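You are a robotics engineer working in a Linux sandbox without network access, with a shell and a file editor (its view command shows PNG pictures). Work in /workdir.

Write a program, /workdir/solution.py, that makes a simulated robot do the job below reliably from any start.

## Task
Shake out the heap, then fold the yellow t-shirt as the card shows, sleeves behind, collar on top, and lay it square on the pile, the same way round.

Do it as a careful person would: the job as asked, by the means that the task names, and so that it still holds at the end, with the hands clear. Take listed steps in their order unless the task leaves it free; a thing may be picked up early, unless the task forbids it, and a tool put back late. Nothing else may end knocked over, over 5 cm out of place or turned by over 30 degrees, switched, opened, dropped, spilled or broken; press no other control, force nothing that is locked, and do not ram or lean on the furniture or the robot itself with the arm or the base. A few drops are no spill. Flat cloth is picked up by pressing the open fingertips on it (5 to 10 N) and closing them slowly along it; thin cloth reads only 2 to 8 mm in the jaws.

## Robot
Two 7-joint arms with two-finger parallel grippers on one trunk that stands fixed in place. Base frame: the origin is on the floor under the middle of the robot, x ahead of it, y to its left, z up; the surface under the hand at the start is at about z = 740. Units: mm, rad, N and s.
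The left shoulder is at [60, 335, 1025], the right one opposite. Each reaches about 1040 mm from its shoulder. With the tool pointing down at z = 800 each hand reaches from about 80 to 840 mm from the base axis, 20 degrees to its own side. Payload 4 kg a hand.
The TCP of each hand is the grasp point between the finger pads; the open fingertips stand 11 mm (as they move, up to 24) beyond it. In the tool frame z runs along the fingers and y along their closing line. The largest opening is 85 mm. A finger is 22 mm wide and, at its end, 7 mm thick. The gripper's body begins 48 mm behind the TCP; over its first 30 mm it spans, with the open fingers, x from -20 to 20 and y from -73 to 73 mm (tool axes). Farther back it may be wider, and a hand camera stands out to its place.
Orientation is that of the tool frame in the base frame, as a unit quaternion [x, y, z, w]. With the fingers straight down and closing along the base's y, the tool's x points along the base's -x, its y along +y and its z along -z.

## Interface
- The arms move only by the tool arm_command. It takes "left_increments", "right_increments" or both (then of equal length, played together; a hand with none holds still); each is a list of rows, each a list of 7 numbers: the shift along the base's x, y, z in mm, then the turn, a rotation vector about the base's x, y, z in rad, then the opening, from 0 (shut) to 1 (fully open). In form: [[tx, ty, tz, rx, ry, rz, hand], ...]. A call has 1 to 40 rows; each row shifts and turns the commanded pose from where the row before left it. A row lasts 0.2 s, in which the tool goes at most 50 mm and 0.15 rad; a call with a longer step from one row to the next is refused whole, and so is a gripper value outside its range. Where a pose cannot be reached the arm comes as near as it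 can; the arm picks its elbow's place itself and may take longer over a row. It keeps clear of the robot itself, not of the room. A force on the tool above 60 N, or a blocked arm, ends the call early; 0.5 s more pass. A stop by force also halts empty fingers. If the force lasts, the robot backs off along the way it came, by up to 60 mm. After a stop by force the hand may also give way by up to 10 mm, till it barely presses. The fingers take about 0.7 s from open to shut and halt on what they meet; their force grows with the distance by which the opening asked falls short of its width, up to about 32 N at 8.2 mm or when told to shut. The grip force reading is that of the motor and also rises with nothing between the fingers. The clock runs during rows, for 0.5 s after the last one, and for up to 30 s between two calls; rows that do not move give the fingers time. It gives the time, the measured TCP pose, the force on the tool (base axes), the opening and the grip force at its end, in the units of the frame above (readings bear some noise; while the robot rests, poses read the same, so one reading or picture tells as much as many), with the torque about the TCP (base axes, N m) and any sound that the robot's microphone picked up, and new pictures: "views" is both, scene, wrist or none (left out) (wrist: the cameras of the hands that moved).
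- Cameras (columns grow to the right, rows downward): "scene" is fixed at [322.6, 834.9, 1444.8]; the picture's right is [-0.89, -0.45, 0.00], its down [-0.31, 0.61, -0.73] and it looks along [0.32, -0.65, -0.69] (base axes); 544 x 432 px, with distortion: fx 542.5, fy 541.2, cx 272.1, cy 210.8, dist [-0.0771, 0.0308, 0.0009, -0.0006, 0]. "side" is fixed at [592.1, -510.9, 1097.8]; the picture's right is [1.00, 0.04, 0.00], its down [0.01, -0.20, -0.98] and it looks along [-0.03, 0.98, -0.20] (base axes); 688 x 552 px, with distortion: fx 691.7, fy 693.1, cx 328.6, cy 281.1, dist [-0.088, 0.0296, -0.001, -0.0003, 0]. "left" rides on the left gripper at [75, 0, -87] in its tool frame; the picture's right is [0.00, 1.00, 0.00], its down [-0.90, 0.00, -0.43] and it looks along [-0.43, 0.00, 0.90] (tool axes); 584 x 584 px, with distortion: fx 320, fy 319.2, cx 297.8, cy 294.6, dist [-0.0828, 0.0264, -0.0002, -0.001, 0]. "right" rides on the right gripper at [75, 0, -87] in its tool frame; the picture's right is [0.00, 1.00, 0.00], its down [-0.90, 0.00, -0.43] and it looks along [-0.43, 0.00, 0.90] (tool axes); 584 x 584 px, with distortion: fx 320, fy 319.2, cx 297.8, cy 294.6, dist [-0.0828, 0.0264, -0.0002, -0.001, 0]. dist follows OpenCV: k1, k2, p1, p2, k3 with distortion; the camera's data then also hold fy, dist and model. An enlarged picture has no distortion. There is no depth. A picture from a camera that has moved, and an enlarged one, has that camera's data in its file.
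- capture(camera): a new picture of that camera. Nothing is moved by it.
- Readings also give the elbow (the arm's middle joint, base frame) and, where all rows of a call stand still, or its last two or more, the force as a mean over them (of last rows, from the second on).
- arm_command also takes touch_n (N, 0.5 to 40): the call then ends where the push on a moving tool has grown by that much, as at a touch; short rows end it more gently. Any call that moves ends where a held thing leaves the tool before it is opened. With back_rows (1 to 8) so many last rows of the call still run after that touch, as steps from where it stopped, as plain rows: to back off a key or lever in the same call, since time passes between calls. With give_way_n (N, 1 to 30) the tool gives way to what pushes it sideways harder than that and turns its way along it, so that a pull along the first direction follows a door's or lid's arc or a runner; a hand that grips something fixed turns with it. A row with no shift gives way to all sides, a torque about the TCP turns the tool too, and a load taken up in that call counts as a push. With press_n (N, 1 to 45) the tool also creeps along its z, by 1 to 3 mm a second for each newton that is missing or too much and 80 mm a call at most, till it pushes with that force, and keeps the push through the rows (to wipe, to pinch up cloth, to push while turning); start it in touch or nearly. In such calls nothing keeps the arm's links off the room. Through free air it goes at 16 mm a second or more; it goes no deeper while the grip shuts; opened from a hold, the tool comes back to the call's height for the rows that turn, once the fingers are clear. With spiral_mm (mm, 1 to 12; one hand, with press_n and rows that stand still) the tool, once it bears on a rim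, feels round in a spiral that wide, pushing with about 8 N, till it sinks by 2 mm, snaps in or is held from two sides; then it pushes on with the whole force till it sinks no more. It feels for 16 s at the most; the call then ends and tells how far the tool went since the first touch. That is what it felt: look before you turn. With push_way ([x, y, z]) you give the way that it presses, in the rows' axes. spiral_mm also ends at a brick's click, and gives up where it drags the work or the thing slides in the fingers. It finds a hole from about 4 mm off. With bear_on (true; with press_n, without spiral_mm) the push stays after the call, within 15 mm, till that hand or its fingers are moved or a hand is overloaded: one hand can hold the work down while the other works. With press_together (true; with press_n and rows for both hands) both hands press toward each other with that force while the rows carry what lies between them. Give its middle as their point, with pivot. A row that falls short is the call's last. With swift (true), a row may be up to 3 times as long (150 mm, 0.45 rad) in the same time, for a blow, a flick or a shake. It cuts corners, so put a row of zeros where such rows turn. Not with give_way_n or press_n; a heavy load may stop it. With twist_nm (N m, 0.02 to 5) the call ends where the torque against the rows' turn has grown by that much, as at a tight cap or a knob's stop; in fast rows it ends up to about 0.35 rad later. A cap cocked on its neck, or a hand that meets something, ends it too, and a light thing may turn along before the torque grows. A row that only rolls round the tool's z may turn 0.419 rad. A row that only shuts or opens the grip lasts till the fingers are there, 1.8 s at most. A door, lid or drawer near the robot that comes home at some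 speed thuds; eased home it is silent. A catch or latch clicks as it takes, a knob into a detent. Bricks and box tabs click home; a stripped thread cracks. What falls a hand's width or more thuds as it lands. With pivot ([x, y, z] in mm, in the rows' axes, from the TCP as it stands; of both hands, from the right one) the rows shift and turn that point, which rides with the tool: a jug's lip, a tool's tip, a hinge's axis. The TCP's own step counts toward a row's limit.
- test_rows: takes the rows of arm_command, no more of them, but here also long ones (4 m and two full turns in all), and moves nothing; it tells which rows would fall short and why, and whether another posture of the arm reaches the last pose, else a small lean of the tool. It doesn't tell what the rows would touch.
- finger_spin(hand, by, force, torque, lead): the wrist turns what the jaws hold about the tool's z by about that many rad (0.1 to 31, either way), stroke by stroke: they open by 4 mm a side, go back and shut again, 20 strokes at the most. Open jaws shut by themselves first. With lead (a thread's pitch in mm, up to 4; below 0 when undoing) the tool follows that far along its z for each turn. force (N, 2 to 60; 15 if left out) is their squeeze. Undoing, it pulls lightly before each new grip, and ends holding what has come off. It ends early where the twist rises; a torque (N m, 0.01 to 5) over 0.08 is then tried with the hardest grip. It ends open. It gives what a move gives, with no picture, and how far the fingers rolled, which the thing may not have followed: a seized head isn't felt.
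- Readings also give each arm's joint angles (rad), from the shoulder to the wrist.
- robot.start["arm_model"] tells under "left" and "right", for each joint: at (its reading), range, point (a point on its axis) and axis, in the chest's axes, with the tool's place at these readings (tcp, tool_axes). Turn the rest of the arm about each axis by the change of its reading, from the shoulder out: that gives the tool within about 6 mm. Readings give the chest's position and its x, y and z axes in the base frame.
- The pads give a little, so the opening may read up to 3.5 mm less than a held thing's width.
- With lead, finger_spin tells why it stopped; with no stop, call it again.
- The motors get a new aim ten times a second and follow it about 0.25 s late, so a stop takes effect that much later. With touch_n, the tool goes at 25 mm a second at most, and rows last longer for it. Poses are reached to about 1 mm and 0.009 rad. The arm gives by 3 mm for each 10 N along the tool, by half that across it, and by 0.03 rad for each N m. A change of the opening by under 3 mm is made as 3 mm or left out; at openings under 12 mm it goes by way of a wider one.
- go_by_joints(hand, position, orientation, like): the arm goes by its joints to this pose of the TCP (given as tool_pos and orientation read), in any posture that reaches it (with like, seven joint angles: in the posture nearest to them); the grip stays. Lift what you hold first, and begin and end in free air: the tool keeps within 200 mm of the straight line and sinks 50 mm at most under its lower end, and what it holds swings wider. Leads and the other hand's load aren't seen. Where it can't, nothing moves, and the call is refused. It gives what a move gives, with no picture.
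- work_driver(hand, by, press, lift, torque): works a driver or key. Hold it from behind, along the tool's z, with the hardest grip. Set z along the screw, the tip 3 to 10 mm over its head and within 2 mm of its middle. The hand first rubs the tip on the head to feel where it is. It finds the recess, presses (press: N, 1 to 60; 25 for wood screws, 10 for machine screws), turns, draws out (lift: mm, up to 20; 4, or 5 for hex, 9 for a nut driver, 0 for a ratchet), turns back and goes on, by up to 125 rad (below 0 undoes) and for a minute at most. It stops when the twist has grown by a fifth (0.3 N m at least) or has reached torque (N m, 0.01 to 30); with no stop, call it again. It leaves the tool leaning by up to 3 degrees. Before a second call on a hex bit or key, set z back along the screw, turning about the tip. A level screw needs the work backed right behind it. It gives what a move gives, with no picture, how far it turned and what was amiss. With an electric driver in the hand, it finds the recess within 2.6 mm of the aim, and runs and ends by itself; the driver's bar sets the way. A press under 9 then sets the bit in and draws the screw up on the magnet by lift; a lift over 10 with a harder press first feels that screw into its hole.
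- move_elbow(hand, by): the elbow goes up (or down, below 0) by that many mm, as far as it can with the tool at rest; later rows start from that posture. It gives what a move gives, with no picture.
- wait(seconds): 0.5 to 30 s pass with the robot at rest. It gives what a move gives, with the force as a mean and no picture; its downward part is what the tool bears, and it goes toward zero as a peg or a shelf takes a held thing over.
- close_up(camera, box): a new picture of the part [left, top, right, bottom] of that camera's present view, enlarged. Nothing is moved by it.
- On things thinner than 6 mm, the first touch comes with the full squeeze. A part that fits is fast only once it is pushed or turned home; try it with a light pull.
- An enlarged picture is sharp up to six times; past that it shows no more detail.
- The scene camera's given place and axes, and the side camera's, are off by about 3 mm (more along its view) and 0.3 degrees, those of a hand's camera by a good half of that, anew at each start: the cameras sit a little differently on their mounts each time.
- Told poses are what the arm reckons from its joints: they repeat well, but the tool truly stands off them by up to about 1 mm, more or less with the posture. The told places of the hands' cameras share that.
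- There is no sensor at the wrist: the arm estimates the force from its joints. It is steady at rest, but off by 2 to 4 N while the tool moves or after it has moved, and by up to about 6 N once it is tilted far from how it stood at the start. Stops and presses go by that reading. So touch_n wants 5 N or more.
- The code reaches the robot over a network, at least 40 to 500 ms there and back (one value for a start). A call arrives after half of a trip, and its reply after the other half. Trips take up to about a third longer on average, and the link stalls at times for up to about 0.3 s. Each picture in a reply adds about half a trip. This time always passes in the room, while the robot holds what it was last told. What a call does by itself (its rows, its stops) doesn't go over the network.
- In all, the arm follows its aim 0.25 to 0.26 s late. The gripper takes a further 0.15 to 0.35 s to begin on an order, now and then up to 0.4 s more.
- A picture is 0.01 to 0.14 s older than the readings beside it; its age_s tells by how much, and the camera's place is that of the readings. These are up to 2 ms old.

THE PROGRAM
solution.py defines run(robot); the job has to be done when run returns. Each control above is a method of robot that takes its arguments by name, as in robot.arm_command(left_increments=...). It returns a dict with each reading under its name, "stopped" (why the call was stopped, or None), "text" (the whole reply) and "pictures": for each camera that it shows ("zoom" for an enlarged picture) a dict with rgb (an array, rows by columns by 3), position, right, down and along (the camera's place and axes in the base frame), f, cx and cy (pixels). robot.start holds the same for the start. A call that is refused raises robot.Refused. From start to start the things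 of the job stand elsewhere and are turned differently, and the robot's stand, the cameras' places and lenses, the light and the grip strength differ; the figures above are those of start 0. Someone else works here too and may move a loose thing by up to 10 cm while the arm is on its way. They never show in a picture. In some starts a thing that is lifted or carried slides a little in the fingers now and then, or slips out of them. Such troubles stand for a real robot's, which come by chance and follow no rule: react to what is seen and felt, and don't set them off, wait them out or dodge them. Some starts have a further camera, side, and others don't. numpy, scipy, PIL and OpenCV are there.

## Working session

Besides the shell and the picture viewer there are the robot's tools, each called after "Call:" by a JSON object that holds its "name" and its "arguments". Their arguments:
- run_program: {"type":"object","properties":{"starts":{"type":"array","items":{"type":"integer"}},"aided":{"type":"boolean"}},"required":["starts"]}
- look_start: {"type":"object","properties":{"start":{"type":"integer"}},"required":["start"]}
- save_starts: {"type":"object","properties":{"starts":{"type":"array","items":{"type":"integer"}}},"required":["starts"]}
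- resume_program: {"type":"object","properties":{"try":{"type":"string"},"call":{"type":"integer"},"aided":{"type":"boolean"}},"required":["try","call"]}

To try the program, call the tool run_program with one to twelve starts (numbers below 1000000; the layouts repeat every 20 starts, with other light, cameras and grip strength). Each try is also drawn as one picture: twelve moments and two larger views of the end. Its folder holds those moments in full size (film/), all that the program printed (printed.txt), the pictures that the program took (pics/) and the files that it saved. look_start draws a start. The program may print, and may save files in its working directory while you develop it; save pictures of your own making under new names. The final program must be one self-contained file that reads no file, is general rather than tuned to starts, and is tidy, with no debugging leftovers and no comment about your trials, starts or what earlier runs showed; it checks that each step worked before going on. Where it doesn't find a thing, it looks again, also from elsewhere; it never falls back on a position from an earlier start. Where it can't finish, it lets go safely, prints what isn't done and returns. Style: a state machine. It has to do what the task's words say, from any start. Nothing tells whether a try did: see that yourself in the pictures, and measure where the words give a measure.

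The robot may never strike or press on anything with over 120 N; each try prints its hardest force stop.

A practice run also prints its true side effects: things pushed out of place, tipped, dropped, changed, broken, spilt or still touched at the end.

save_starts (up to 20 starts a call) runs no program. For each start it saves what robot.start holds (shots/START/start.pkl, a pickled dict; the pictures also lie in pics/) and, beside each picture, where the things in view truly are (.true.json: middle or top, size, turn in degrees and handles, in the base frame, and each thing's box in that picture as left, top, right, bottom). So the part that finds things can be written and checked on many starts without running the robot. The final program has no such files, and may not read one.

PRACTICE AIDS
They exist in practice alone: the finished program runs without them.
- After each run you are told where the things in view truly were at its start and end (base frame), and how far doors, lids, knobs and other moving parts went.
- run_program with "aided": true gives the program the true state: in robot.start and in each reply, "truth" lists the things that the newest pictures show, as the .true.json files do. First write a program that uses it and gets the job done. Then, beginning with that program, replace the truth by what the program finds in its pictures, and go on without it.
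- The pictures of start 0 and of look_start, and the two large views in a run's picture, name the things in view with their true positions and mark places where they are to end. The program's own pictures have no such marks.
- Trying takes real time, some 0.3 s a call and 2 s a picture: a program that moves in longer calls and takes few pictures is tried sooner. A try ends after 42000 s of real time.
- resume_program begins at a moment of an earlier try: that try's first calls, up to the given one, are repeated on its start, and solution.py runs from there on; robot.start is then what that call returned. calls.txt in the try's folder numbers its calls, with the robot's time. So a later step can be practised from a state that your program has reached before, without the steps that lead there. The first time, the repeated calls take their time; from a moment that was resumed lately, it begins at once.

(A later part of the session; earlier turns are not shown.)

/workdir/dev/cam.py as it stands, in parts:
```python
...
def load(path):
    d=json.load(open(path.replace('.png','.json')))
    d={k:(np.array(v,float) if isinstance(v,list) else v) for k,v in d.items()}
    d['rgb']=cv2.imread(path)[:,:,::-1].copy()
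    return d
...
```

```bash
cd /workdir && cat dev/exp_base.py dev/exp5.py dev/fake.py
```

```text
# ======== development layer (not part of the final program)
import time, pickle, sys, traceback
_T0=time.time(); _LOG=open('log.txt','w')
def say(*a): print(*a,file=_LOG,flush=True)
STARTS={0:454.9,1:352.3,2:295.1,3:332.7,4:303.8,5:436.0,6:484.3,7:458.9,8:453.7,9:348.3,10:394.9,11:500.0,12:388.0,13:420.6,14:479.6,15:442.7,16:511.4,17:375.8,18:482.7,19:363.0}
def which(robot): return min(STARTS,key=lambda k:abs(STARTS[k]-robot.start['left_tool_pos'][0]))
def _where():
    f=sys._getframe(2); names=[]
    while f:
        n=f.f_code.co_name
        if n not in('send','move','run','<genexpr>','<listcomp>','<module>','picture','run_exp') and 'self' in f.f_locals and type(f.f_locals['self']).__name__ in('Job','Arms','Exp') and n not in names: names.append(n)
        f=f.f_back
    return '.'.join(names[::-1])
class Spy:
    def __init__(s,r): s.r=r; s.start=r.start; s.Refused=r.Refused; s.n=0; s.calls=0; s.last=r.start
    def __getattr__(s,n): return getattr(s.r,n)
    def arm_command(s,**kw):
        l=s.last=s.r.arm_command(**kw); s.calls+=1
        def tip(h):
            z=Rotation.from_quat(l[h+'_orientation']).apply(UP); return np.round(np.array(l[h+'_tool_pos'])+22*z).astype(int).tolist()
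        say(f"[{_where()}] #{s.calls} t={l['time_s']:.0f} real={time.time()-_T0:.0f}",*[f"{h[0]}:{tip(h)} F{np.round(l[h+'_wrist_force']).astype(int).tolist()} w{l[h+'_grip_width']:.1f} g{l[h+'_grip_force']:.0f}" for h in HANDS if h+'_increments' in kw])
        for ln in l['text'].split('\n'):
            if ln and not ln.startswith(('time_s','left_','right_','chest','left joints','right joints')): say('     >',ln[:300])
        return l
    def keep(s,r,key,name):
        s.n+=1; s.calls+=1; s.last=r; nm=f'{s.n:02d}_{name}'
        with open(nm+'.pkl','wb') as f: pickle.dump({**r['pictures'][key],'truth':r.get('truth')},f)
        for t in r.get('truth') or []:
            if 'yellow' in t['name'] and key=='zoom': say('     truth',nm,{k:(np.round(v).astype(int).tolist() if isinstance(v,list) else v) for k,v in t.items() if k in('top_z','own_corners','neck','lies_open','corners')})
        return r
    def capture(s,camera): return s.keep(s.r.capture(camera=camera),camera,_where().split('.')[0]+'_'+camera)
    def close_up(s,camera,box): return s.keep(s.r.close_up(camera=camera,box=box),'zoom',_where().split('.')[0]+'_'+camera+'zoom')
def rr(f): return None if f is None else (np.round(f.origin).astype(int).tolist(),round(float(f.angle),1))+((round(f.length),round(f.width)) if isinstance(f,Box) else ())
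VAR={ # layout: overrides
 2:dict(SIDE_SKEW=0,SIDE_OVER=0),
 12:dict(SIDE_SKEW=16,SPREAD_FAST=False,TIP_GRIP=(38,14),PILE_DIP=0,PACKET_GRIP=(36,10)),
 8:dict(SIDE_SKEW=32,TIP_GRIP=(38,14),SIDE_LEAN=0,SIDE_RELEASE=(10,34),HEM_RELEASE=(16,36),PILE_LEAN=10),
 14:dict(SIDE_SKEW=0,SIDE_OVER=40,HEM_GRIP=(26,7),STRIP_GRIP=(28,8),PACKET_GRIP=(60,20)),
 4:dict(SIDE_SKEW=16,SIDE_OVER=25,SPREAD_FAST=False,SIDE_ARC=.95),
 7:dict(SIDE_SKEW=8,SLEEVE_TOWARD=40,TIP_GRIP=(38,14),PILE_DIP=0,PILE_LEAN=45),
 16:dict(SIDE_SKEW=16,SLEEVE_TOWARD=40,SIDE_LEAN=15,SIDE_RELEASE=(12,32),HEM_RELEASE=(30,30),PRESS=5),
 5:dict(SIDE_SKEW=24,SIDE_ARC=.95,SPREAD_FAST=False,SPREAD_RELEASE=(30,20),TIP_GRIP=(38,14),PACKET_GRIP=(36,10),PRESS=5),
 9:dict(SIDE_SKEW=16,SIDE_OVER=25,SIDE_LEAN=55,SIDE_RELEASE=(24,30),HEM_GRIP=(26,7),SPREAD_RELEASE=(4,30),PILE_DIP=-10),
 6:dict(SIDE_SKEW=16,SIDE_ARC=.55,SLEEVE_GRIP=(26,7),SPREAD_FAST=False,HEM_GRIP=(26,7),STRIP_GRIP=(28,8),TIP_GRIP=(38,14),PRESS=5),
 1:dict(SIDE_SKEW=16,SPREAD_RELEASE=(20,26),PILE_LEAN=45),
 19:dict(SIDE_SKEW=16,SIDE_OVER=25,TIP_GRIP=(38,14),SPREAD_RELEASE=(4,30),PRESS=9),
}
class Exp(Job):
    MAX_VISITS={State.SHAKE:2,State.SPREAD:2,State.FOLD_SIDES:1}
    def survey(self):
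        s=Job.survey(self); say('     pile',rr(self.pile),round(self.pile_top,1),'edge',self.edge,'place',rr(self.flat_place())); return s
    def assess(self):
        s=Job.assess(self); say('     assess',s.name,'hem',rr(self.hem),'face_up',self.face_up,'top',rr(self.top),'laid',self.laid_top)
        if s is State.SPREAD and self.visits[State.SPREAD]>=2 and abs(wrap(self.hem.angle))<30: self.top=self.find_top(self.hem); s=State.FOLD_SIDES
        return s
    def fold_side(self,side,hw):
        say('     side',side,round(hw,1),'top',rr(self.top),self.cloth.sides(self.top,np.arange(40.,421,40)).round().astype(int).T.tolist()); Job.fold_side(self,side,hw)
    def stereo(self,centre):
        self.arms.move(Way({'left':self.arms.offset(['left'],(0,90))['left']}))
        lo,hi=self.cloth.outline.min(0)-40,self.cloth.outline.max(0)+40
        self.arms.picture('left',at_height(list(itertools.product(*zip(lo,hi))),755))
    def fold_hem(self):
        say('     strip top',rr(self.top),self.cloth.sides(self.top,np.arange(40.,421,40)).round().astype(int).T.tolist())
        s=Job.fold_hem(self); say('     packet',rr(self.packet)); self.stereo(self.packet.origin); return s
    def hovering(self):
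        say('     pile',rr(self.pile),round(self.pile_top,1))
        for c in('left','scene','side'):
            try: self.robot.capture(camera=c)
            except self.robot.Refused: pass
    def inspect(self):
        Job.inspect(self); self.view_pile(self.pile.origin+[0,-90])
        for c in('scene','side'):
            try: self.robot.capture(camera=c)
            except self.robot.Refused: pass
        return State.DONE
def run(robot):
    k=which(robot); v=VAR.get(k,{}); say(k,v); j=Exp(Spy(robot))
    for a,b in v.items(): setattr(j.arms if a=='PRESS' else j,a,b)
    try: j.run()
    except Exception: say(traceback.format_exc()); print('CRASH',traceback.format_exc()[-400:])
# dry-run harness: kinematic stand-in for the robot, to catch coding errors and reach/collision trouble before a slow run
import pickle, json, sys, os, numpy as np, copy
from scipy.spatial.transform import Rotation as Rot
class Refused(Exception): pass
SH={'left':np.array([60,333,1025.]),'right':np.array([60,-333,1025.])}
def spheres(h,p,q):
    x,y,z=q.apply(np.eye(3)); W=p-309.5*z; d=W-SH[h]; L=np.linalg.norm(d); e=d/L
    a=(L*L+420.8**2-314.4**2)/(2*L); up=np.array([0,0,1.])-e*e[2]; up/=np.linalg.norm(up)
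    E=SH[h]+a*e+up*np.sqrt(max(420.8**2-a*a,0)); S=[]
    for A,B,r,nm in((SH[h]-[0,0,150],SH[h],48,'base'),(SH[h],E,48,'upper'),(E,W,42,'fore'),(W,p-100*z,42,'wrist'),(p-70*z-25*y,p-70*z+25*y,30,'palm'),(p-40*z,p+10*z,18,'finger')):
        S+=[(A+(B-A)*f,r,nm) for f in np.linspace(0,1,9)]
    S+=[(p+75*x-92*z,24,'cam'),(p+58*x-170*z,34,'vis')]
    f=(W-E)/np.linalg.norm(W-E); bend=np.arccos(np.clip(f@z,-1,1))
    o=f-z*(f@z); j7=np.degrees(np.arctan2(o@y,o@x))
    return S,L,bend,j7
class Fake:
    Refused=Refused
    def __init__(s,k):
        s.start=pickle.load(open(f'/workdir/shots/{k}/start.pkl','rb'))
        s.start['truth']=json.load(open(f'/workdir/shots/{k}/pics/000_right.true.json'))['things']+json.load(open(f'/workdir/shots/{k}/pics/000_left.true.json'))['things']
        s.st=copy.copy(s.start); s.st['text']=''; s.n=0
    def arm_command(s,**kw):
        st=copy.copy(s.st); k=3 if kw.get('swift') else 1
        R={h:kw.get(h+'_increments') for h in SH}; n={len(r) for r in R.values() if r is not None}; assert len(n)==1; n=n.pop(); assert 1<=n<=40
        p={h:np.array(st[h+'_tool_pos']) for h in SH}; q={h:Rot.from_quat(st[h+'_orientation']) for h in SH}; warn={}
        for i in range(n):
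            S={}
            for h in SH:
                if R[h] is not None:
                    r=R[h][i]; assert np.linalg.norm(r[:3])<=50*k and np.linalg.norm(r[3:6])<=.15*k and 0<=r[6]<=1,r
                    p[h]=p[h]+r[:3];q[h]=Rot.from_rotvec(r[3:6])*q[h]; st[h+'_grip_width']=max(3,85*r[6])
                S[h],L,bend,j7=spheres(h,p[h],q[h])
                if L>727: warn[h+' reach']=round(L)
                if bend>2.04: warn[h+' bend']=round(bend,2)
                if bend<.2 and bend<warn.get(h+' sing',9): warn[h+' sing']=round(bend,2)
                if abs(j7)>172 and s.n>0: warn[h+' j7']=round(j7)
                for c,r,nm in S[h][36:]:
                    if nm in('cam','vis','palm') and c[2]-r<745 and c[0]>330: warn[h+' low '+nm]=round(c[2]-r)
            A=np.array([c for c,_,_ in S['left']]);B=np.array([c for c,_,_ in S['right']])
            D=np.linalg.norm(A[:,None]-B[None],axis=2)-np.array([r for _,r,_ in S['left']])[:,None]-np.array([r for _,r,_ in S['right']])[None]
            a,b=np.unravel_index(D.argmin(),D.shape)
            if D.min()<25 and D.min()<warn.get('gap',(99,))[0]: warn['gap']=(round(D.min()),S['left'][a][2],S['right'][b][2],i,n)
        for h in SH: st[h+'_tool_pos']=[round(float(x),2) for x in p[h]];st[h+'_orientation']=list(q[h].as_quat())
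        st['text']=('WARN '+str(warn)) if warn else ''
        st['time_s']+=.2*n+.5; s.st=st; s.n+=1; return st
    def capture(s,camera): return s.st
    def close_up(s,camera,box): return {'pictures':{'zoom':s.st['pictures'][camera]}}
    def wait(s,seconds): return s.st
```

```bash
cd /workdir && cat dev/lib2.py | head -120; ls runs; ls runs/*004* | head -40
```

```text
import time, math, pickle
import numpy as np, cv2
from scipy.spatial.transform import Rotation as Rot
H=('left','right')
TABLE=740.0
SH={'left':np.array([60,333,1025.]),'right':np.array([60,-333,1025.])}
UP=np.array([0,0,1.])
NOSE=22.0
def unit(deg): return np.array([math.cos(math.radians(deg)),math.sin(math.radians(deg))])
def head(v): return math.degrees(math.atan2(v[1],v[0]))
def wrap(a,p=360.): return (a+p/2)%p-p/2
def nrm(v): return v/np.linalg.norm(v)
def rot(yaw,lean):
    return Rot.from_rotvec([lean[1],-lean[0],0],degrees=True)*Rot.from_euler('ZX',[yaw,180],degrees=True)
def tiplen(w): return 11+math.sqrt(57.1**2-(w/2-5.4)**2)-43.4
def bearing(h,p): return head(np.array(p[:2])-SH[h][:2])
def pose(xy,z,yaw,lean=(0,0)): return np.array([xy[0],xy[1],z,yaw,lean[0],lean[1]],float)
def joints(h,P):
    zt=rot(P[3],P[4:]).apply(UP); W=P[:3]-(309.5+NOSE)*zt; d=W-SH[h]; L=np.linalg.norm(d); e=d/L
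    a=(L*L+420.8**2-314.4**2)/(2*L); up=nrm(UP-e*e[2])
    E=SH[h]+a*e+up*math.sqrt(max(420.8**2-a*a,0))
    return E,W,L,math.acos(np.clip(nrm(W-E)@zt,-1,1))
def reaches(h,P,far=716):
    _,_,L,bend=joints(h,P); return 270<L<=far and bend<1.98
def reach(h,P):
    P=np.array(P,float); b=unit(bearing(h,P))
    for k in range(0,90):
        Q=P.copy(); Q[4:]+=b*k
        if reaches(h,Q): return Q
    return P
def pinch_pose(h,xy,line,tilt=0.0,toward=None,maxtilt=60,yawnear=None):
    """closing line as near `line` as the reach allows; lean only about the closing line"""
    b=bearing(h,xy); best=None
    for yaw in np.arange(b-165,b+166,3.0):
        dev=abs(wrap(yaw+90-line,180))
        for t in np.arange(-24,maxtilt+1,2.0):
            lean=unit(yaw)*t
            if toward is not None and lean@unit(toward)<tilt*0.8: continue
            P=pose(xy,TABLE+8,yaw,lean)
            c=dev+0.5*abs(abs(t)-tilt)+(0.05*abs(yaw-b) if yawnear is None else 0.3*abs(yaw-yawnear))
            if (best is None or c<best[0]) and reaches(h,P,722): best=(c,P)
    return None if best is None else best[1]
class Rig:
    def __init__(s,robot):
        s.r=robot; s.last=robot.start; s.t0=time.time(); s.truth=robot.start.get('truth'); s.f=open('log.txt','w')
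        s.grip={h:(1.0 if s.last[h+'_grip_width']>80 else 0.0 if s.last[h+'_grip_width']<14 else s.last[h+'_grip_width']/85) for h in H}
        s.P={};s.p={};s.q={}
        for h in H: s.sync(h)
    def say(s,*a): print(*a,file=s.f,flush=True)
    def sync(s,h):
        s.p[h]=np.array(s.last[h+'_tool_pos'],float); q=s.q[h]=Rot.from_quat(s.last[h+'_orientation'])
        z=q.apply(UP); t=math.degrees(math.acos(np.clip(-z[2],-1,1))); lean=z[:2]/max(np.linalg.norm(z[:2]),1e-9)*t
        yaw=head((Rot.from_rotvec([lean[1],-lean[0],0],degrees=True).inv()*q).apply([1,0,0]))
        near=s.P[h][3] if h in s.P else bearing(h,s.p[h])+math.degrees(s.last[h+'_joint angles'][6])*(-1 if h=='left' else 1)
        s.P[h]=pose(s.p[h]+NOSE*z,s.p[h][2]+NOSE*z[2],near+wrap(yaw-near),lean)
    def log(s,tag=''):
        l=s.last
        s.say(f"[{tag}] t={l['time_s']:.1f} real={time.time()-s.t0:.0f}", *[f"{h[0]}:{l[h+'_tool_pos']} F{l[h+'_wrist_force']} w{l[h+'_grip_width']} g{l[h+'_grip_force']}" for h in H])
        for ln in l['text'].split('\n'):
            if ln and not ln.startswith(('time_s','left_','right_','chest','left joints','right joints')): s.say('     >',ln[:300])
    def cmd(s,rows,tag='',**kw):
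        n=len(next(iter(rows.values())))
        for i in range(0,n,40):
            s.last=s.r.arm_command(**{h+'_increments':[[float(x) for x in r] for r in v[i:i+40]] for h,v in rows.items()},**kw)
            if s.last['stopped']: break
        s.log(tag)
        for h,v in rows.items():
            s.grip[h]=v[-1][6]
            err=np.linalg.norm(np.array(s.last[h+'_tool_pos'])-s.p[h]); ae=(Rot.from_quat(s.last[h+'_orientation'])*s.q[h].inv()).magnitude()
            if s.last['stopped'] or 'press_n' in kw or err>8 or ae>.08:
                if 'press_n' not in kw: s.say('     ! off',h,round(err,1),round(ae,2),s.last[h+'_joint angles'],s.last[h+'_elbow'])
                s.sync(h)
        return s.last
    def path(s,ways,step=45,tag='',**kw):
        """ways: dicts hand->pose, optional 'grip' (value or dict), 'n', 'step'"""
        hands=[h for h in H if any(h in w for w in ways)]
        rows={h:[] for h in hands}; g=dict(s.grip); k=3 if kw.get('swift') else 1
        for w in ways:
            T={h:(s.P[h] if w.get(h) is None else np.array(w[h],float)) for h in hands}
            if 'grip' in w: g.update(w['grip'] if isinstance(w['grip'],dict) else {h:w['grip'] for h in hands if h in w})
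            n=max([w.get('n',1)]+[math.ceil(np.linalg.norm(T[h][:3]-s.P[h][:3])/w.get('step',step)) for h in hands])
            while True:
                seg={};ok=True
                for h in hands:
                    p,q=s.p[h],s.q[h]; seg[h]=[]
                    for i in range(n):
                        P=s.P[h]+(T[h]-s.P[h])*(i+1)/n; nq=rot(P[3],P[4:]); np_=P[:3]-NOSE*nq.apply(UP); rv=(nq*q.inv()).as_rotvec()
                        ok&=np.linalg.norm(rv)<.147*k and np.linalg.norm(np_-p)<49.5*k
                        seg[h].append([*(np_-p),*rv,g[h]]); p,q=np_,nq
                    seg[h]=(seg[h],p,q)
                if ok: break
                n+=1
            for h in hands: rows[h]+=seg[h][0]; s.p[h],s.q[h]=seg[h][1:]; s.P[h]=T[h]
        return s.cmd(rows,tag,**kw)
    def go(s,tag='',**w): return s.path([w],tag=tag)
    def at(s,h,d=(0,0,0)): return s.P[h]+np.array([*d,0,0,0],float)
    def note(s,tag=''):
        t=s.shirt()
        if t: s.say('     truth',tag,{k:(np.round(v).astype(int).tolist() if isinstance(v,list) else v) for k,v in t.items() if k not in('name','box')})
    def shot(s,cam):
        r=s.r.capture(camera=cam); s.truth=r.get('truth'); return r['pictures'][cam]
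    def zoom(s,cam,box):
        r=s.r.close_up(camera=cam,box=[int(b) for b in box]); return r['pictures']['zoom']
    def shirt(s,key='yellow'):
        for t in (s.truth or []):
            if key in t['name']: return t
    def keep(s,name,pic):
        with open(name+'.pkl','wb') as f: pickle.dump({**pic,'truth':s.truth},f)
    def pinch(s,T,w,force=7,z0=TABLE,tag='pinch',high=110):
        W=w if isinstance(w,dict) else {h:w for h in T}
        def above(h,dz):
            P=T[h].copy(); t=math.radians(np.linalg.norm(P[4:]))
            P[2]=z0+dz+(tiplen(W[h])-NOSE)*math.cos(t)+9*math.sin(t); return P
        s.path([{**{h:reach(h,above(h,high)) for h in T},'grip':{h:W[h]/85 for h in T}},{h:above(h,30) for h in T},{**{h:above(h,6) for h in T},'step':13}],tag=tag+' near')
        s.cmd({h:[[0,0,0,0,0,0,W[h]/85]]*5+[[0,0,0,0,0,0,0]]*2 for h in T},tag,press_n=force,push_way=[0,0,-1])
        return all(s.last[h+'_grip_width']>1 for h in T)
    def release(s,hands,w=40,away=None,tag='release'):
        away=away or {h:(0,0,25) for h in hands}
        s.path([{**{h:None for h in hands},'grip':w/85},{**{h:s.at(h,away[h]) for h in hands},'step':12},{h:reach(h,s.at(h,np.array(away[h])+[0,0,80])) for h in hands}],tag=tag)
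STARTS={0:454.9,1:352.3,2:295.1,3:332.7,4:303.8,5:436.0,6:484.3,7:458.9,8:453.7,9:348.3,10:394.9,11:500.0,12:388.0,13:420.6,14:479.6,15:442.7,16:511.4,17:375.8,18:482.7,19:363.0}
002_start0
003_start0
003_start1
003_start12
003_start2
003_start5
003_start6
004_start0
004_start10
004_start12
004_start14
004_start15
004_start16
004_start17
004_start2
004_start5
004_start6
004_start8
004_start9
runs/004_start0:
calls.txt
carry_scene.pkl
carry_side.pkl
end_scene.pkl
end_side.pkl
end_wide.pkl
end_zoom.pkl
film
film.png
flat_wide.pkl
flat_zoom.pkl
fold-1_scene.pkl
fold1_scene.pkl
hang_scene.pkl
hang_side.pkl
heap_wide.pkl
heap_zoom.pkl
hem_scene.pkl
laid_scene.pkl
log.txt
packet_wide.pkl
packet_zoom.pkl
pics
printed.txt
s1_wide.pkl
s1_zoom.pkl
side1_wide.pkl
side1_zoom.pkl
side2_wide.pkl
side2_zoom.pkl
solution.py
top_left.pkl
top_right.pkl

runs/004_start10:
calls.txt
film
film.png
flat_wide.pkl
```

```bash
cd /workdir && cat dev/p3.py; cat dev/ov.py dev/sheet.py dev/t_vis.py
```

```text
# start: hem x, centre y, variants
VAR={2:dict(hx=790,yc=350,lay='drag',fold='perp',top='top',tw=50),
     5:dict(hx=780,yc=375,lay='slope',fold='par',top='side',tw=44),
     8:dict(hx=785,yc=360,lay='slope',fold='perp',top='diag',tw=60),
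     12:dict(hx=790,yc=375,lay='drag',fold='single',top='top',tw=70),
     16:dict(hx=790,yc=350,lay='drag',fold='par',top='top',tw=35),
     0:dict(hx=750,yc=360,lay='slope',fold='par',top='clamp',tw=60),
     6:dict(hx=750,yc=360,lay='drag',fold='perp',top='clamp',tw=60),
     9:dict(hx=780,yc=330,lay='fast',fold='single',top='side',tw=44),
     14:dict(hx=780,yc=360,lay='fast',fold='perp',top='side',tw=35),
     15:dict(hx=750,yc=360,lay='fast',fold='par',top='clamp',tw=60),
     17:dict(hx=750,yc=350,lay='slope',fold='perp',top='clamp',tw=60),
     10:dict(hx=750,yc=350,lay='drag',fold='par',top='diag',tw=45)}
def look(R,name,y=390):
    R.path([{'left':pose((490,y),1200,0,(8,0)),'right':pose((400,-60),1050,45,unit(45)*15),'grip':1.0}],tag='look '+name)
    R.keep(name+'_wide',R.shot('left')); R.note(name)
    R.keep(name+'_zoom',R.zoom('left',[115,0,485,370]))
    return R.shirt()
def tension(R):
    e=nrm(R.P['left'][:3]-R.P['right'][:3])
    return (np.array(R.last['right_wrist_force'])-np.array(R.last['left_wrist_force']))@e/2
def pair(mid,z,ang,sep,yl,yr,ll=(0,0),lr=(0,0)):
    d=unit(ang)*sep/2; mid=np.array(mid,float)
    return {'left':reach('left',pose(mid+d,z,yl,ll)),'right':reach('right',pose(mid-d,z,yr,lr))}
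def s1(R,v):
    t=look(R,'heap',430); s=sorted(t['own_corners'][2:],key=lambda p:p[1])
    pr=np.array(s[0][:2]); pl=np.array(s[1][:2]); ang=head(pl-pr)
    T={'left':pinch_pose('left',pl,ang+90,yawnear=ang),'right':pinch_pose('right',pr,ang+90)}
    R.pinch(T,50,high=130)
    yl,yr=T['left'][3]-ang+90,T['right'][3]
    sep=300
    R.path([{**{h:R.at(h,(0,0,50)) for h in H},'step':25},pair((520,380),1130,90,sep,yl,yr)],tag='lift')
    while sep<520:
        R.say('     tension',sep,round(tension(R),1))
        if tension(R)>2.2 and sep>340: sep-=25; break
        sep+=40; R.path([pair((520,380),1130,90,sep,yl,yr)],tag='spread')
    w=[pair((520,380),1130,90,sep,yl,yr)]
    for dx in(-70,0,-70,0): w+=[{h:w[0][h]+[dx,0,0,0,0,0] for h in H},{h:None for h in H}]
    R.path(w,tag='shake',swift=True,step=140)
    R.shot('scene');R.note('hang')
    R.path([pair((535,280),1110,45,sep,yl-45,yr,lr=unit(70)*35),pair((535,170),1060,5,sep,yl-80,yr,ll=unit(-20)*20,lr=unit(75)*36),
            pair((535,300),900,0,sep-20,yl-85,yr,ll=unit(0)*20,lr=unit(75)*36),pair((535,470),780,0,310,yl-85,yr,ll=unit(0)*20,lr=unit(75)*36)],tag='lay side')
    R.release(H,60)
def s2(R,v):
    t=look(R,'s1',380); c=np.array(t['own_corners'])[:,:2]
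    # face down with the hem far has own corner 0 on the left
    a,b=c[0],c[1]; e=nrm(a-b); n=np.array([-e[1],e[0]]); n*=np.sign(n@(np.array(t['centre'][:2])-(a+b)/2))
    if np.linalg.norm(a-b)<240: R.say('no hem'); return False
    pl,pr=a-e*22+n*16,b+e*22+n*16; ang=head(e)
    if ang<-90: ang+=360
    near=ang<90
    T={'left':pinch_pose('left',pl,ang+90,tilt=0,toward=None,yawnear=90),
       'right':pinch_pose('right',pr,ang+90+(40 if near else 45),tilt=36,toward=55)}
    R.say('     T',T,ang)
    R.pinch(T,40)
    sep=np.linalg.norm(pl-pr)-6; mid=(pl+pr)/2
    yl=T['left'][3]+90-ang; yl=float(np.clip(yl,-140,150)); yr=T['right'][3]+(90-ang)*.5
    yc=v['yc']; hx=v['hx']-18
    R.path([{**{h:R.at(h,(0,0,40)) for h in H},'step':20},
            pair((mid+[520,yc])/2,930,(ang*.4+54),sep,T['left'][3]*.4+yl*.6,T['right'][3]*.4+yr*.6,lr=unit(60)*20),
            pair((480,yc),1220,90,sep,yl,yr)],tag='lift hem')
    w=[pair((480,yc),1220,90,sep,yl,yr)]
    for dx in(-70,0): w+=[{h:w[0][h]+[dx,0,0,0,0,0] for h in H},{h:None for h in H}]
    R.path(w,tag='shake',swift=True,step=140)
    R.keep('hang_scene',R.shot('scene'));R.note('hang');R.keep('hang_side',R.shot('side'))
    end=lambda x,z:pair((x,yc),z,90,sep,yl,yr,ll=(20,0))
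    if v['lay']=='drag':
        R.path([pair((290,yc),1200,90,sep,yl,yr),pair((290,yc),900,90,sep,yl,yr),pair((400,yc),800,90,sep,yl,yr),end(hx-40,775),{**end(hx,754),'step':20}],tag='lay far')
    elif v['lay']=='slope':
        R.path([pair((290,yc),1200,90,sep,yl,yr),pair((300,yc),1090,90,sep,yl,yr),end(hx-40,790),{**end(hx,754),'step':20}],tag='lay far')
    else:
        R.path([pair((290,yc),1200,90,sep,yl,yr),pair((290,yc),1050,90,sep,yl,yr),{**end(hx-60,800),'step':110},{**end(hx,754),'step':30}],tag='lay far',swift=True)
    R.release(H,40,{h:(0,0,25) for h in H})
    return True
def frame(t):
    c=np.array(t['own_corners'])[:,:2]; o=(c[0]+c[1])/2; u=nrm(np.array(t['neck'][:2])-o); n=np.array([u[1],-u[0]])
    return o,u,n,np.linalg.norm(np.array(t['neck'][:2])-o)+12,c
def arc(R,goal,height,n=9,tag='fold'):
    S={h:R.P[h].copy() for h in goal}; ways=[]
    for i in range(1,n+1):
        a=math.pi*i/n; f=(1-math.cos(a))/2*.6+.4*i/n; w={}
        for h in goal:
            P=S[h]+(goal[h]-S[h])*f; P[2]+=height[h]*math.sin(a); w[h]=reach(h,P)
        ways.append(w)
    R.path(ways,tag=tag)
def side(R,v,F,sg):
    o,u,n,L,_=F; out=n*sg; line=88; take=8; mode=v['fold']; oh=head(out)
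    if mode=='par':
        ph=o+u*22+out*146; ah=146-8-line
        TH=pinch_pose('left',ph,head(u),yawnear=-90)
    else:
        ph=o+u*20+out*146; TH=pinch_pose('left',ph,oh,tilt=28,toward=0); ah=146-18-line
    GH=TH.copy(); GH[:2]-=out*(2*ah-take); GH[2]=TABLE+20; GH[4:]=out*35+(0 if mode=='par' else np.array([25,0]))
    if mode=='single':
        ps=o+u*(L-100)+out*222; TS=pinch_pose('left',ps,oh,yawnear=0); a=222-18-line
        R.pinch({'left':TS},40); GS=TS.copy(); GS[:2]-=out*(2*a-take); GS[2]=TABLE+20; GS[4:]=out*35
        arc(R,{'left':GS},{'left':a*.6}); R.release(['left'],40,{'left':(*(-out*25),15)})
        t=look(R,f'sleeve{sg}'); c=np.array(t['own_corners'])[:2,:2]; k=c[np.argmax(c@out)]
        TH[:2]=k+u*20-out*14; R.pinch({'left':TH},36); arc(R,{'left':GH},{'left':ah*.7},n=6); R.release(['left'],36,{'left':(*(-out*25),15)})
        return
    vs=200 if sg>0 else 215
    ps=o+u*(L-(78 if sg>0 else 92))+out*vs; TS=pinch_pose('right',ps,head(u),tilt=22,toward=70,maxtilt=66)
    if TS is None: R.say('sleeve out of reach',ps); ps-=out*25; vs-=25; TS=pinch_pose('right',ps,head(u),tilt=48,toward=70,maxtilt=70)
    a=vs-12-line; GS=TS.copy(); GS[:2]-=out*(2*a-take); GS[2]=TABLE+22; GS[4:]=unit(65)*35
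    if mode=='par' and sg<0:
        TS=pinch_pose('left',ps,head(u),yawnear=90); TH=pinch_pose('right',ph,head(u),maxtilt=50)
        GS=TS.copy(); GS[:2]-=out*(2*a-take); GS[2]=TABLE+22; GS[4:]=out*35
        GH=TH.copy(); GH[:2]-=out*(2*(ah-6)-take); GH[2]=TABLE+20
        R.say('     T',TH,TS); R.pinch({'left':TS,'right':TH},{'left':44,'right':36})
        arc(R,{'left':GS,'right':GH},{'right':ah*.7,'left':a*.6}); R.keep(f'fold{sg}_scene',R.shot('scene'))
        R.release(H,40,{'left':(*(-out*25),15),'right':(*(-out*15),25)}); return
    if mode=='par': GH[4:]+=[20,0]; TH=pinch_pose('left',ph,-45,tilt=25,toward=45)
    GH[3]=TH[3]
    R.say('     T',TH,TS)
    R.pinch({'left':TH,'right':TS},{'left':36,'right':44})
    arc(R,{'left':GH,'right':GS},{'left':ah*.7,'right':a*.6})
    R.keep(f'fold{sg}_scene',R.shot('scene'))
    R.release(H,40,{'left':(*(-out*25),15),'right':(*(-out*15),25)})
def hemup(R,v,F,t):
    o,u,n,L,_=F; c=np.array(t['own_corners'])[:2,:2]; top=np.array(t['neck'][:2])+u*12
    hem=top-u*((top-c.mean(0))@u)
    pl,pr=hem+u*14+n*55,hem+u*16-n*55
    T={'left':pinch_pose('left',pl,head(u),tilt=14,toward=-90,yawnear=90),'right':pinch_pose('right',pr,head(u),maxtilt=58)}
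    R.say('     T',T); R.pinch(T,44)
    d=(top-hem)@u-10-2*32+0
    G={h:T[h].copy() for h in H}
    for h in H: G[h][:2]+=u*d; G[h][2]=TABLE+28
    G['left'][4:]=(0,-16); G['right'][4:]=unit(80)*18
    arc(R,G,{h:110 for h in H},n=12)
    R.keep('hem_scene',R.shot('scene'))
    R.release(H,44,{h:(*(u*25),20) for h in H})
def turn(R,v,F,t):
    o,u,n,L,_=F; top=np.array(t['neck'][:2])+u*10; m=v['top']; w=v['tw']
    R.shot('right'); pile=R.shirt('blue'); pc=np.array(pile['centre'][:2]); pu=unit(pile['yaw']+90)
    if m=='clamp':
        sep=130; inset=36
        T={'left':pose(top-u*inset+n*sep/2,TABLE+12,90,(26,-26)),'right':pose(top-u*inset-n*sep/2,TABLE+12,90,(24,34))}
        back={h:T[h]+[-50,0,0,0,0,0] for h in H}
        R.path([{**{h:reach(h,back[h]+[0,0,120,0,0,0]) for h in H},'grip':w/85},back,{**T,'step':17},{h:None for h in H},{**{h:None for h in H},'grip':0}],tag='clamp')
    else:
        if m=='top':
            sep=130; inset=w/2-6; lines=(head(u),head(u)); yn=(90,90)
        elif m=='side':
            sep=180-2*(w/2-8); inset=28; lines=(head(n),head(n)); yn=(0,0)
        else:
            sep=180-2*(w*.35-2); inset=w*.35+2; lines=(head(u)-45,head(u)+45); yn=(45,135)
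        T={'left':pinch_pose('left',top-u*inset+n*sep/2,lines[0],tilt=0 if m=='side' else 14,toward=None if m=='side' else -90,yawnear=yn[0]),
           'right':pinch_pose('right',top-u*inset-n*sep/2,lines[1],tilt=0 if m=='side' else 20,toward=None if m=='side' else 90,yawnear=yn[1])}
        R.say('     T',T); R.pinch(T,w,force=9,z0=TABLE+10)
        if m=='top': inset=w-6
    R.keep('top_left',R.shot('left'));R.keep('top_right',R.shot('right'))
    sep=np.linalg.norm((R.P['left']-R.P['right'])[:2])-(8 if m=='side' else 0)
    a0=head(n); a1=head(pu)+90; yl,yr=R.P['left'][3],R.P['right'][3]; d=a1-a0
    mid=(R.P['left'][:2]+R.P['right'][:2])/2; free=220-inset
    pn=np.array([-pu[1],pu[0]]); Z=pile['foot_top_z'][1]
    at=lambda s,z:pair(pc+pu*s,z,a1,sep,yl+d,yr+d,ll=-pn*18,lr=pn*18)
    ways=[{**pair(mid-u*8,TABLE+45,a0,sep,yl,yr,ll=R.P['left'][4:],lr=R.P['right'][4:]),'step':18},
          pair(mid-u*60,TABLE+140,a0,sep,yl,yr,ll=(0,-18),lr=(0,25)),pair(mid-u*110,Z+free+35,a0,sep,yl,yr,ll=(0,-18),lr=(0,25)),at(-125,Z+free+30)]
    R.path(ways,tag='carry')
    R.keep('carry_scene',R.shot('scene'));R.note('carry');R.keep('carry_side',R.shot('side'))
    ways=[{**at(-105,Z+free),'step':20}]
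    for k in range(1,9):
        f=k/8; ways.append(at(-105+(free-5)*f**.85,Z+22+(free-22)*(1-f)))
    R.path(ways,tag='lay pile')
    R.keep('laid_scene',R.shot('scene'));R.note('laid')
    R.release(H,max(w,50),{h:(*(pu*25),25) for h in H})
    R.path([{'left':pose((490,390),1100,0,(8,0)),'right':reach('right',pose(pc+[-40,0],1060,30,unit(30)*10)),'grip':1.0}],tag='look end')
    R.keep('end_wide',R.shot('right')); R.note('end'); R.keep('end_zoom',R.zoom('right',[130,20,470,360])); R.keep('end_scene',R.shot('scene')); R.keep('end_side',R.shot('side'))
def run(robot):
    R=Rig(robot); k=which(robot); v=VAR[k]; R.say(k,v)
    s1(R,v)
    if not s2(R,v): return
    t=look(R,'flat'); F=frame(t)
    if t['lies_open']<0.8 or F[3]<390: return
    side(R,v,F,-1); t=look(R,'side1')
    c=np.array(t['own_corners'])[:,:2]; o,u,n,L,_=F
    side(R,v,(c[0]-n*160,u,n,L,c),1); t=look(R,'side2')
    hemup(R,v,F,t); t=look(R,'packet')
    turn(R,v,F,t)
import sys,pickle,numpy as np,cv2,os
def proj(p,X):
    d=X-np.array(p['position']); z=d@np.array(p['along']); u=d@np.array(p['right'])/z; v=d@np.array(p['down'])/z
    k=p.get('dist')
    if k is not None and any(k):
        r=u*u+v*v; s=1+k[0]*r+k[1]*r*r; u,v=u*s+2*k[2]*u*v+k[3]*(r+2*u*u),v*s+k[2]*(r+2*v*v)+2*k[3]*u*v
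    return np.stack([p['f']*u+p['cx'],p.get('fy',p['f'])*v+p['cy']],-1)
def ortho(p,x0,x1,y0,y1,s=1.0,z=742):
    xs=x1-np.arange(int((x1-x0)*s))/s; ys=y1-np.arange(int((y1-y0)*s))/s
    X=np.stack([*np.meshgrid(xs,ys,indexing='ij'),np.full((len(xs),len(ys)),z)],-1); m=proj(p,X).astype(np.float32)
    return cv2.remap(np.asarray(p['rgb']).astype(np.uint8),m[...,0],m[...,1],cv2.INTER_CUBIC)
def view(f,box=(300,820,80,640),s=.9,z=742,grid=50,gain=True,marks=True):
    p=pickle.load(open(f,'rb')); x0,x1,y0,y1=box; im=ortho(p,*box,s,z)[...,::-1].copy()
    if gain: im=np.clip(im*(215/np.percentile(im[...,1:],98)),0,255).astype(np.uint8)
    px=lambda x,y:(int(round((y1-y)*s)),int(round((x1-x)*s)))
    for x in range(-(-x0//grid)*grid,x1,grid):
        cv2.putText(im,str(x),(0,px(x,0)[1]+4),0,.33,(255,255,255),1)
        for y in range(-(-y0//grid)*grid,y1,grid): cv2.drawMarker(im,px(x,y),(255,255,255),cv2.MARKER_CROSS,4)
    for y in range(-(-y0//grid)*grid,y1,grid): cv2.putText(im,str(y),(px(0,y)[0]-10,im.shape[0]-3),0,.33,(255,255,255),1)
    t=[t for t in p.get('truth') or [] if 'yellow' in t['name']]
    lab=f.split('/')[-2].split('start')[1]+' '+os.path.basename(f)[:-4].replace('_zoom','')
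    if t and marks:
        t=t[0]; lab+=f" top{t['top_z']:.0f}"
        for c in t['own_corners']+[t['neck']]: cv2.circle(im,px(*c[:2]),2,(0,0,255),-1)
    cv2.putText(im,lab,(30,14),0,.5,(0,0,0),3);cv2.putText(im,lab,(30,14),0,.5,(255,255,255),1)
    return im
def grid(ims,cols,out):
    h=max(i.shape[0] for i in ims);w=max(i.shape[1] for i in ims); ims=[np.pad(i,((0,h-i.shape[0]),(0,w-i.shape[1]),(0,0))) for i in ims]
    while len(ims)%cols: ims.append(np.zeros_like(ims[0]))
    cv2.imwrite(out,np.vstack([np.hstack(ims[i:i+cols]) for i in range(0,len(ims),cols)]))
if __name__=='__main__':
    a=sys.argv; run,ks,names,out,cols=a[1:6]; box=tuple(map(int,a[6].split(','))) if len(a)>6 else (300,820,80,640); s=float(a[7]) if len(a)>7 else .9; z=float(a[8]) if len(a)>8 else 742
    fs=[f'/workdir/runs/{run}_start{k}/{n}.pkl' for k in ks.split(',') for n in names.split(',')]
    grid([view(f,box,s,z) for f in fs if os.path.exists(f)],int(cols),out)
import sys,pickle,glob,os,numpy as np,cv2
def sheet(run,name,out,cols=4,w=400,starts=None):
    ims=[]
    ds=sorted(glob.glob(f'/workdir/runs/{run}_start*'),key=lambda d:int(d.split('start')[1]))
    for d in ds:
        k=int(d.split('start')[1])
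        if starts and k not in starts: continue
        for nm in name.split(','):
            f=f'{d}/{nm}.pkl'
            if not os.path.exists(f): continue
            p=pickle.load(open(f,'rb')); im=cv2.cvtColor(np.asarray(p['rgb']).astype(np.uint8),cv2.COLOR_RGB2BGR)
            im=cv2.resize(im,(w,int(w*im.shape[0]/im.shape[1])),interpolation=cv2.INTER_AREA)
            cv2.putText(im,f'{k} {nm}',(4,16),0,.55,(0,0,0),3);cv2.putText(im,f'{k} {nm}',(4,16),0,.55,(255,255,255),1); ims.append(im)
    h=max(i.shape[0] for i in ims); ims=[np.pad(i,((0,h-i.shape[0]),(0,0),(0,0))) for i in ims]
    while len(ims)%cols: ims.append(np.zeros_like(ims[0]))
    cv2.imwrite(out,np.vstack([np.hstack(ims[i:i+cols]) for i in range(0,len(ims),cols)]))
if __name__=='__main__':
    a=sys.argv; sheet(a[1],a[2],a[3],int(a[4]) if len(a)>4 else 4,int(a[5]) if len(a)>5 else 400,[int(x) for x in a[6:]])
import pickle,sys,time,glob
sys.path.insert(0,'/workdir/dev')
exec(open('/workdir/src/a_head.py').read()+open('/workdir/src/b_vision.py').read())
import ov
def draw(plan,pts=(),lines=(),box=(280,880,60,700),s=.6,label=''):
    im=np.clip(plan.rgb[...,::-1],0,255).astype(np.uint8).copy(); P=lambda p:tuple(np.int32(np.round(p-PLAN_ORIGIN))[::-1].tolist())
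    for l,c in lines: cv2.polylines(im,[np.int32([P(p) for p in l])],False,c,2)
    for p,c in pts: cv2.circle(im,P(p),5,c,-1)
    x0,x1,y0,y1=box; im=im[int(x0-PLAN_ORIGIN[0]):int(x1-PLAN_ORIGIN[0]),int(y0-PLAN_ORIGIN[1]):int(y1-PLAN_ORIGIN[1])][::-1,::-1]
    im=cv2.resize(im,None,fx=s,fy=s,interpolation=cv2.INTER_AREA); cv2.putText(im,label,(3,14),0,.5,(0,0,0),3);cv2.putText(im,label,(3,14),0,.5,(255,255,255),1); return im
if __name__=='__main__':
  ims=[]
  for n in sys.argv[1].split(','):
    for k in (0,2,5,6,8,9,10,12,14,15,16,17):
        try: p=pickle.load(open(f'runs/004_start{k}/{n}_zoom.pkl','rb'))
        except FileNotFoundError: continue
        t0=time.time(); pl=Plan(p,742); c=pl.shirt(); h=c.hem(); t1=time.time()
        w=Plan(pickle.load(open(f'runs/004_start{k}/{n}_wide.pkl','rb')),740); card=w.card()
        pts=[];lines=[(c.outline,(255,0,0))]; msg=''
        if card is not None: lines.append((card,(0,0,255)))
        if h:
            lines.append(([h.at(0,-160),h.at(0,160)],(0,255,0))); a=c.neckline(h); b=c.neckline(Frame(h.origin,h.angle+180)); msg=f'hem {h.origin.round()} {h.angle:.1f} toward {a:.2f} away {b:.2f}'
        else: pts+=[(q,(0,0,255)) for q in c.corner_pairs()[0]]
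        print(n,k,'edge',w.table_edge(),pl.table_edge(),'area',c.area,msg,round(t1-t0,2),round(time.time()-t1,2))
        ims.append(draw(pl,pts,lines,s=.42,label=f'{k} {n}'))
  ov.grid(ims,6,'out/a.png')
```

```bash
cd /workdir && head -c 2500 runs/002_start0/printed.txt; echo; python3 -c "
import json,pickle
d=json.load(open('shots/2/pics/000_right.true.json'))
print(json.dumps(d)[:2500])
d=json.load(open('shots/2/pics/000_left.true.json'))
print(json.dumps(d)[:2500])
s=pickle.load(open('shots/2/start.pkl','rb')); print(s.keys()); print({k:v for k,v in s['pictures']['left'].items() if k!='rgb'})
p=pickle.load(open('runs/004_start2/flat_zoom.pkl','rb')); print({k:(v if k!='rgb' else v.shape) for k,v in p.items() if k!='truth'})
"; head -20 runs/004_start2/calls.txt
```

```text
[{'name': 'small yellow t-shirt', 'centre': [569.0, 439.0, 772.0], 'corners': [[668.0, 395.0, 742.0], [499.0, 539.0, 744.0], [468.0, 490.0, 744.0], [617.0, 322.0, 748.0]], 'top_z': 851.0, 'own_corners': [[490.0, 434.0, 741.0], [562.0, 443.0, 741.0], [618.0, 341.0, 741.0], [514.0, 516.0, 741.0]], 'lies_open': 0.2, 'neck': [653.0, 417.0, 745.0]}, {'name': 'small folded blue t-shirt', 'centre': [511.0, -29.0, 785.0], 'size': [189.0, 229.0, 21.0], 'yaw': -92.0, 'tilt': 0, 'foot_top_z': [775.0, 796.0]}, {'name': 'small folded cream t-shirt', 'centre': [509.0, -40.0, 764.0], 'size': [189.0, 229.0, 21.0], 'yaw': -95.0, 'tilt': 0, 'foot_top_z': [752.0, 776.0]}, {'name': 'shirt pile board', 'centre': [509.0, -34.0, 747.0], 'size': [240.0, 240.0, 14.0], 'yaw': -93.0, 'tilt': 0, 'foot_top_z': [740.0, 754.0]}]
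[up] t=1.9 real=8 stop None l: [449.3, 429.7, 1250.0] F[-0.4, 0.4, -1.3] w85.1 g0.1 r: [437.1, 4.6, 1217.9] F[0.8, -1.6, 0.6] w85.1 g0.0
[{'name': 'small yellow t-shirt', 'centre': [569.0, 439.0, 772.0], 'corners': [[668.0, 395.0, 742.0], [499.0, 539.0, 744.0], [468.0, 490.0, 744.0], [617.0, 322.0, 748.0]], 'top_z': 851.0, 'own_corners': [[490.0, 434.0, 741.0], [562.0, 443.0, 741.0], [618.0, 341.0, 741.0], [514.0, 516.0, 741.0]], 'lies_open': 0.2, 'neck': [653.0, 417.0, 745.0]}, {'name': 'small folded blue t-shirt', 'centre': [511.0, -29.0, 785.0], 'size': [189.0, 229.0, 21.0], 'yaw': -92.0, 'tilt': 0, 'foot_top_z': [775.0, 796.0]}]
[shot] t=1.9 real=11 stop None l: [449.3, 429.7, 1250.0] F[-0.4, 0.4, -1.3] w85.1 g0.1 r: [437.1, 4.6, 1217.9] F[0.8, -1.6, 0.6] w85.1 g0.0
[tilt] t=4.4 real=20 stop None l: [458.3, 430.5, 1249.0] F[-0.5, -0.3, -1.3] w85.1 g0.0 r: [438.2, 4.2, 1217.2] F[0.4, -0.3, 0.1] w85.1 g0.1
[shot] t=4.4 real=23 stop None l: [458.3, 430.5, 1249.0] F[-0.5, -0.3, -1.3] w85.1 g0.0 r: [438.2, 4.2, 1217.2] F[0.4, -0.3, 0.1] w85.1 g0.1
{'position': array([ 386.5,  430.2, 1339. ]), 'right': array([0.0013, 1.    , 0.0024]), 'down': array([ 0.9185, -0.0022,  0.3954]), 'along': array([ 0.3954,  0.0017, -0.9185]), 'f': 916.9, 'cx': 285.0, 'cy': 275.8, 'age_s': 0.045, 'rgb': (584, 584, 3)}
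{'position': array([ 386.5,  430.2, 1339. ]), 'right': array([0.0013, 1.    , 0.0023]), 'down': array([ 0.9185, -0.0022,  0.3954]), 'along': array([ 0.3954,  0.0017, -0.9185]), 'f': 298.7, 'cx': 296.3, 'cy': 294.2, 'age_s': 0.029, 'rgb': (584, 584, 3)}
{'position': array([ 362.4,    3.7, 1304.6]), 'right': array([0.0019, 1.    , 0.0059]), 'down': array([ 0.902 , -0.0042, 
{"time_s": 0.0, "things": [{"name": "small yellow t-shirt", "centre": [569.0, 439.0, 772.0], "corners": [[668.0, 395.0, 742.0], [499.0, 539.0, 744.0], [468.0, 490.0, 744.0], [617.0, 322.0, 748.0]], "top_z": 851.0, "own_corners": [[490.0, 434.0, 741.0], [562.0, 443.0, 741.0], [618.0, 341.0, 741.0], [514.0, 516.0, 741.0]], "lies_open": 0.2, "neck": [653.0, 417.0, 745.0], "box": [464, 266, 599, 384]}, {"name": "small folded blue t-shirt", "centre": [613.0, -4.0, 785.0], "size": [189.0, 229.0, 21.0], "yaw": -80.0, "tilt": 0, "foot_top_z": [775.0, 796.0], "box": [206, 294, 339, 413]}, {"name": "small folded cream t-shirt", "centre": [615.0, -6.0, 764.0], "size": [189.0, 229.0, 21.0], "yaw": -83.0, "tilt": 0, "foot_top_z": [752.0, 776.0], "box": [207, 287, 317, 395]}, {"name": "shirt pile board", "centre": [613.0, -9.0, 747.0], "size": [240.0, 240.0, 14.0], "yaw": -82.0, "tilt": 0, "foot_top_z": [740.0, 754.0], "box": [185, 271, 350, 408]}]}
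{"time_s": 0.0, "things": [{"name": "small yellow t-shirt", "centre": [569.0, 439.0, 772.0], "corners": [[668.0, 395.0, 742.0], [499.0, 539.0, 744.0], [468.0, 490.0, 744.0], [617.0, 322.0, 748.0]], "top_z": 851.0, "own_corners": [[490.0, 434.0, 741.0], [562.0, 443.0, 741.0], [618.0, 341.0, 741.0], [514.0, 516.0, 741.0]], "lies_open": 0.2, "neck": [653.0, 417.0, 745.0], "box": [214, 331, 351, 455]}, {"name": "small folded blue t-shirt", "centre": [613.0, -4.0, 785.0], "size": [189.0, 229.0, 21.0], "yaw": -80.0, "tilt": 0, "foot_top_z": [775.0, 796.0], "box": [-4, 361, 68, 441]}, {"name": "small folded cream t-shirt", "centre": [615.0, -6.0, 764.0], "size": [189.0, 229.0, 21.0], "yaw": -83.0, "tilt": 0, "foot_top_z": [752.0, 776.0], "box": [-5, 351, 73, 424]}, {"name": "shirt pile board", "centre": [613.0, -9.0, 747.0], "size": [240.0, 240.0, 14.0], "yaw": -82.0, "tilt": 0, "foot_top_z": [740.0, 754.0], "box": [-5, 334, 97, 420]}]}
dict_keys(['stopped', 'text', 'time_s', 'left_tool_pos', 'left_orientation', 'left_wrist_force', 'left_ft_torque', 'left_grip_width', 'left_grip_force', 'left_joint angles', 'left_elbow', 'right_tool_pos', 'right_orientation', 'right_wrist_force', 'right_ft_torque', 'right_grip_width', 'right_grip_force', 'right_joint angles', 'right_elbow', 'chest position', 'chest axes', 'pictures', 'arm_model'])
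{'position': array([ 220.3,  456.2, 1137.8]), 'right': array([ 7.0e-04,  1.0e+00, -2.3e-03]), 'down': array([9.027e-01, 3.000e-04, 4.304e-01]), 'along': array([ 0.4304, -0.0024, -0.9027]), 'f': 320.0, 'cx': 297.8, 'cy': 294.6, 'fy': 319.2, 'dist': array([-0.0828,  0.0264, -0.0002, -0.001 ,  0.    ]), 'model': 'radial', 'age_s': 0.033}
{'position': array([ 548.7,  390.1, 1313.5]), 'right': array([ 0.0052, -1.    ,  0.0087]), 'down': array([-0.953 , -0.0022,  0.3032]), 'along': array([-0.3031, -0.0099, -0.9529]), 'f': 473.1, 'cx': 287.3, 'cy': 467.5, 'age_s': 0.046, 'rgb': (584, 584, 3)}
1 5.0 s arm_command
2 5.2 s capture
3 5.5 s close_up
4 10.4 s arm_command
5 17.3 s arm_command
6 20.4 s arm_command
7 21.2 s arm_command
8 22.2 s arm_command
9 23.1 s arm_command
10 23.9 s arm_command
11 27.0 s arm_command
12 27.2 s capture
13 33.2 s arm_command
14 36.6 s arm_command
15 39.9 s arm_command
16 40.1 s capture
17 40.3 s close_up
18 43.9 s arm_command
19 50.8 s arm_command
20 54.9 s arm_command
```

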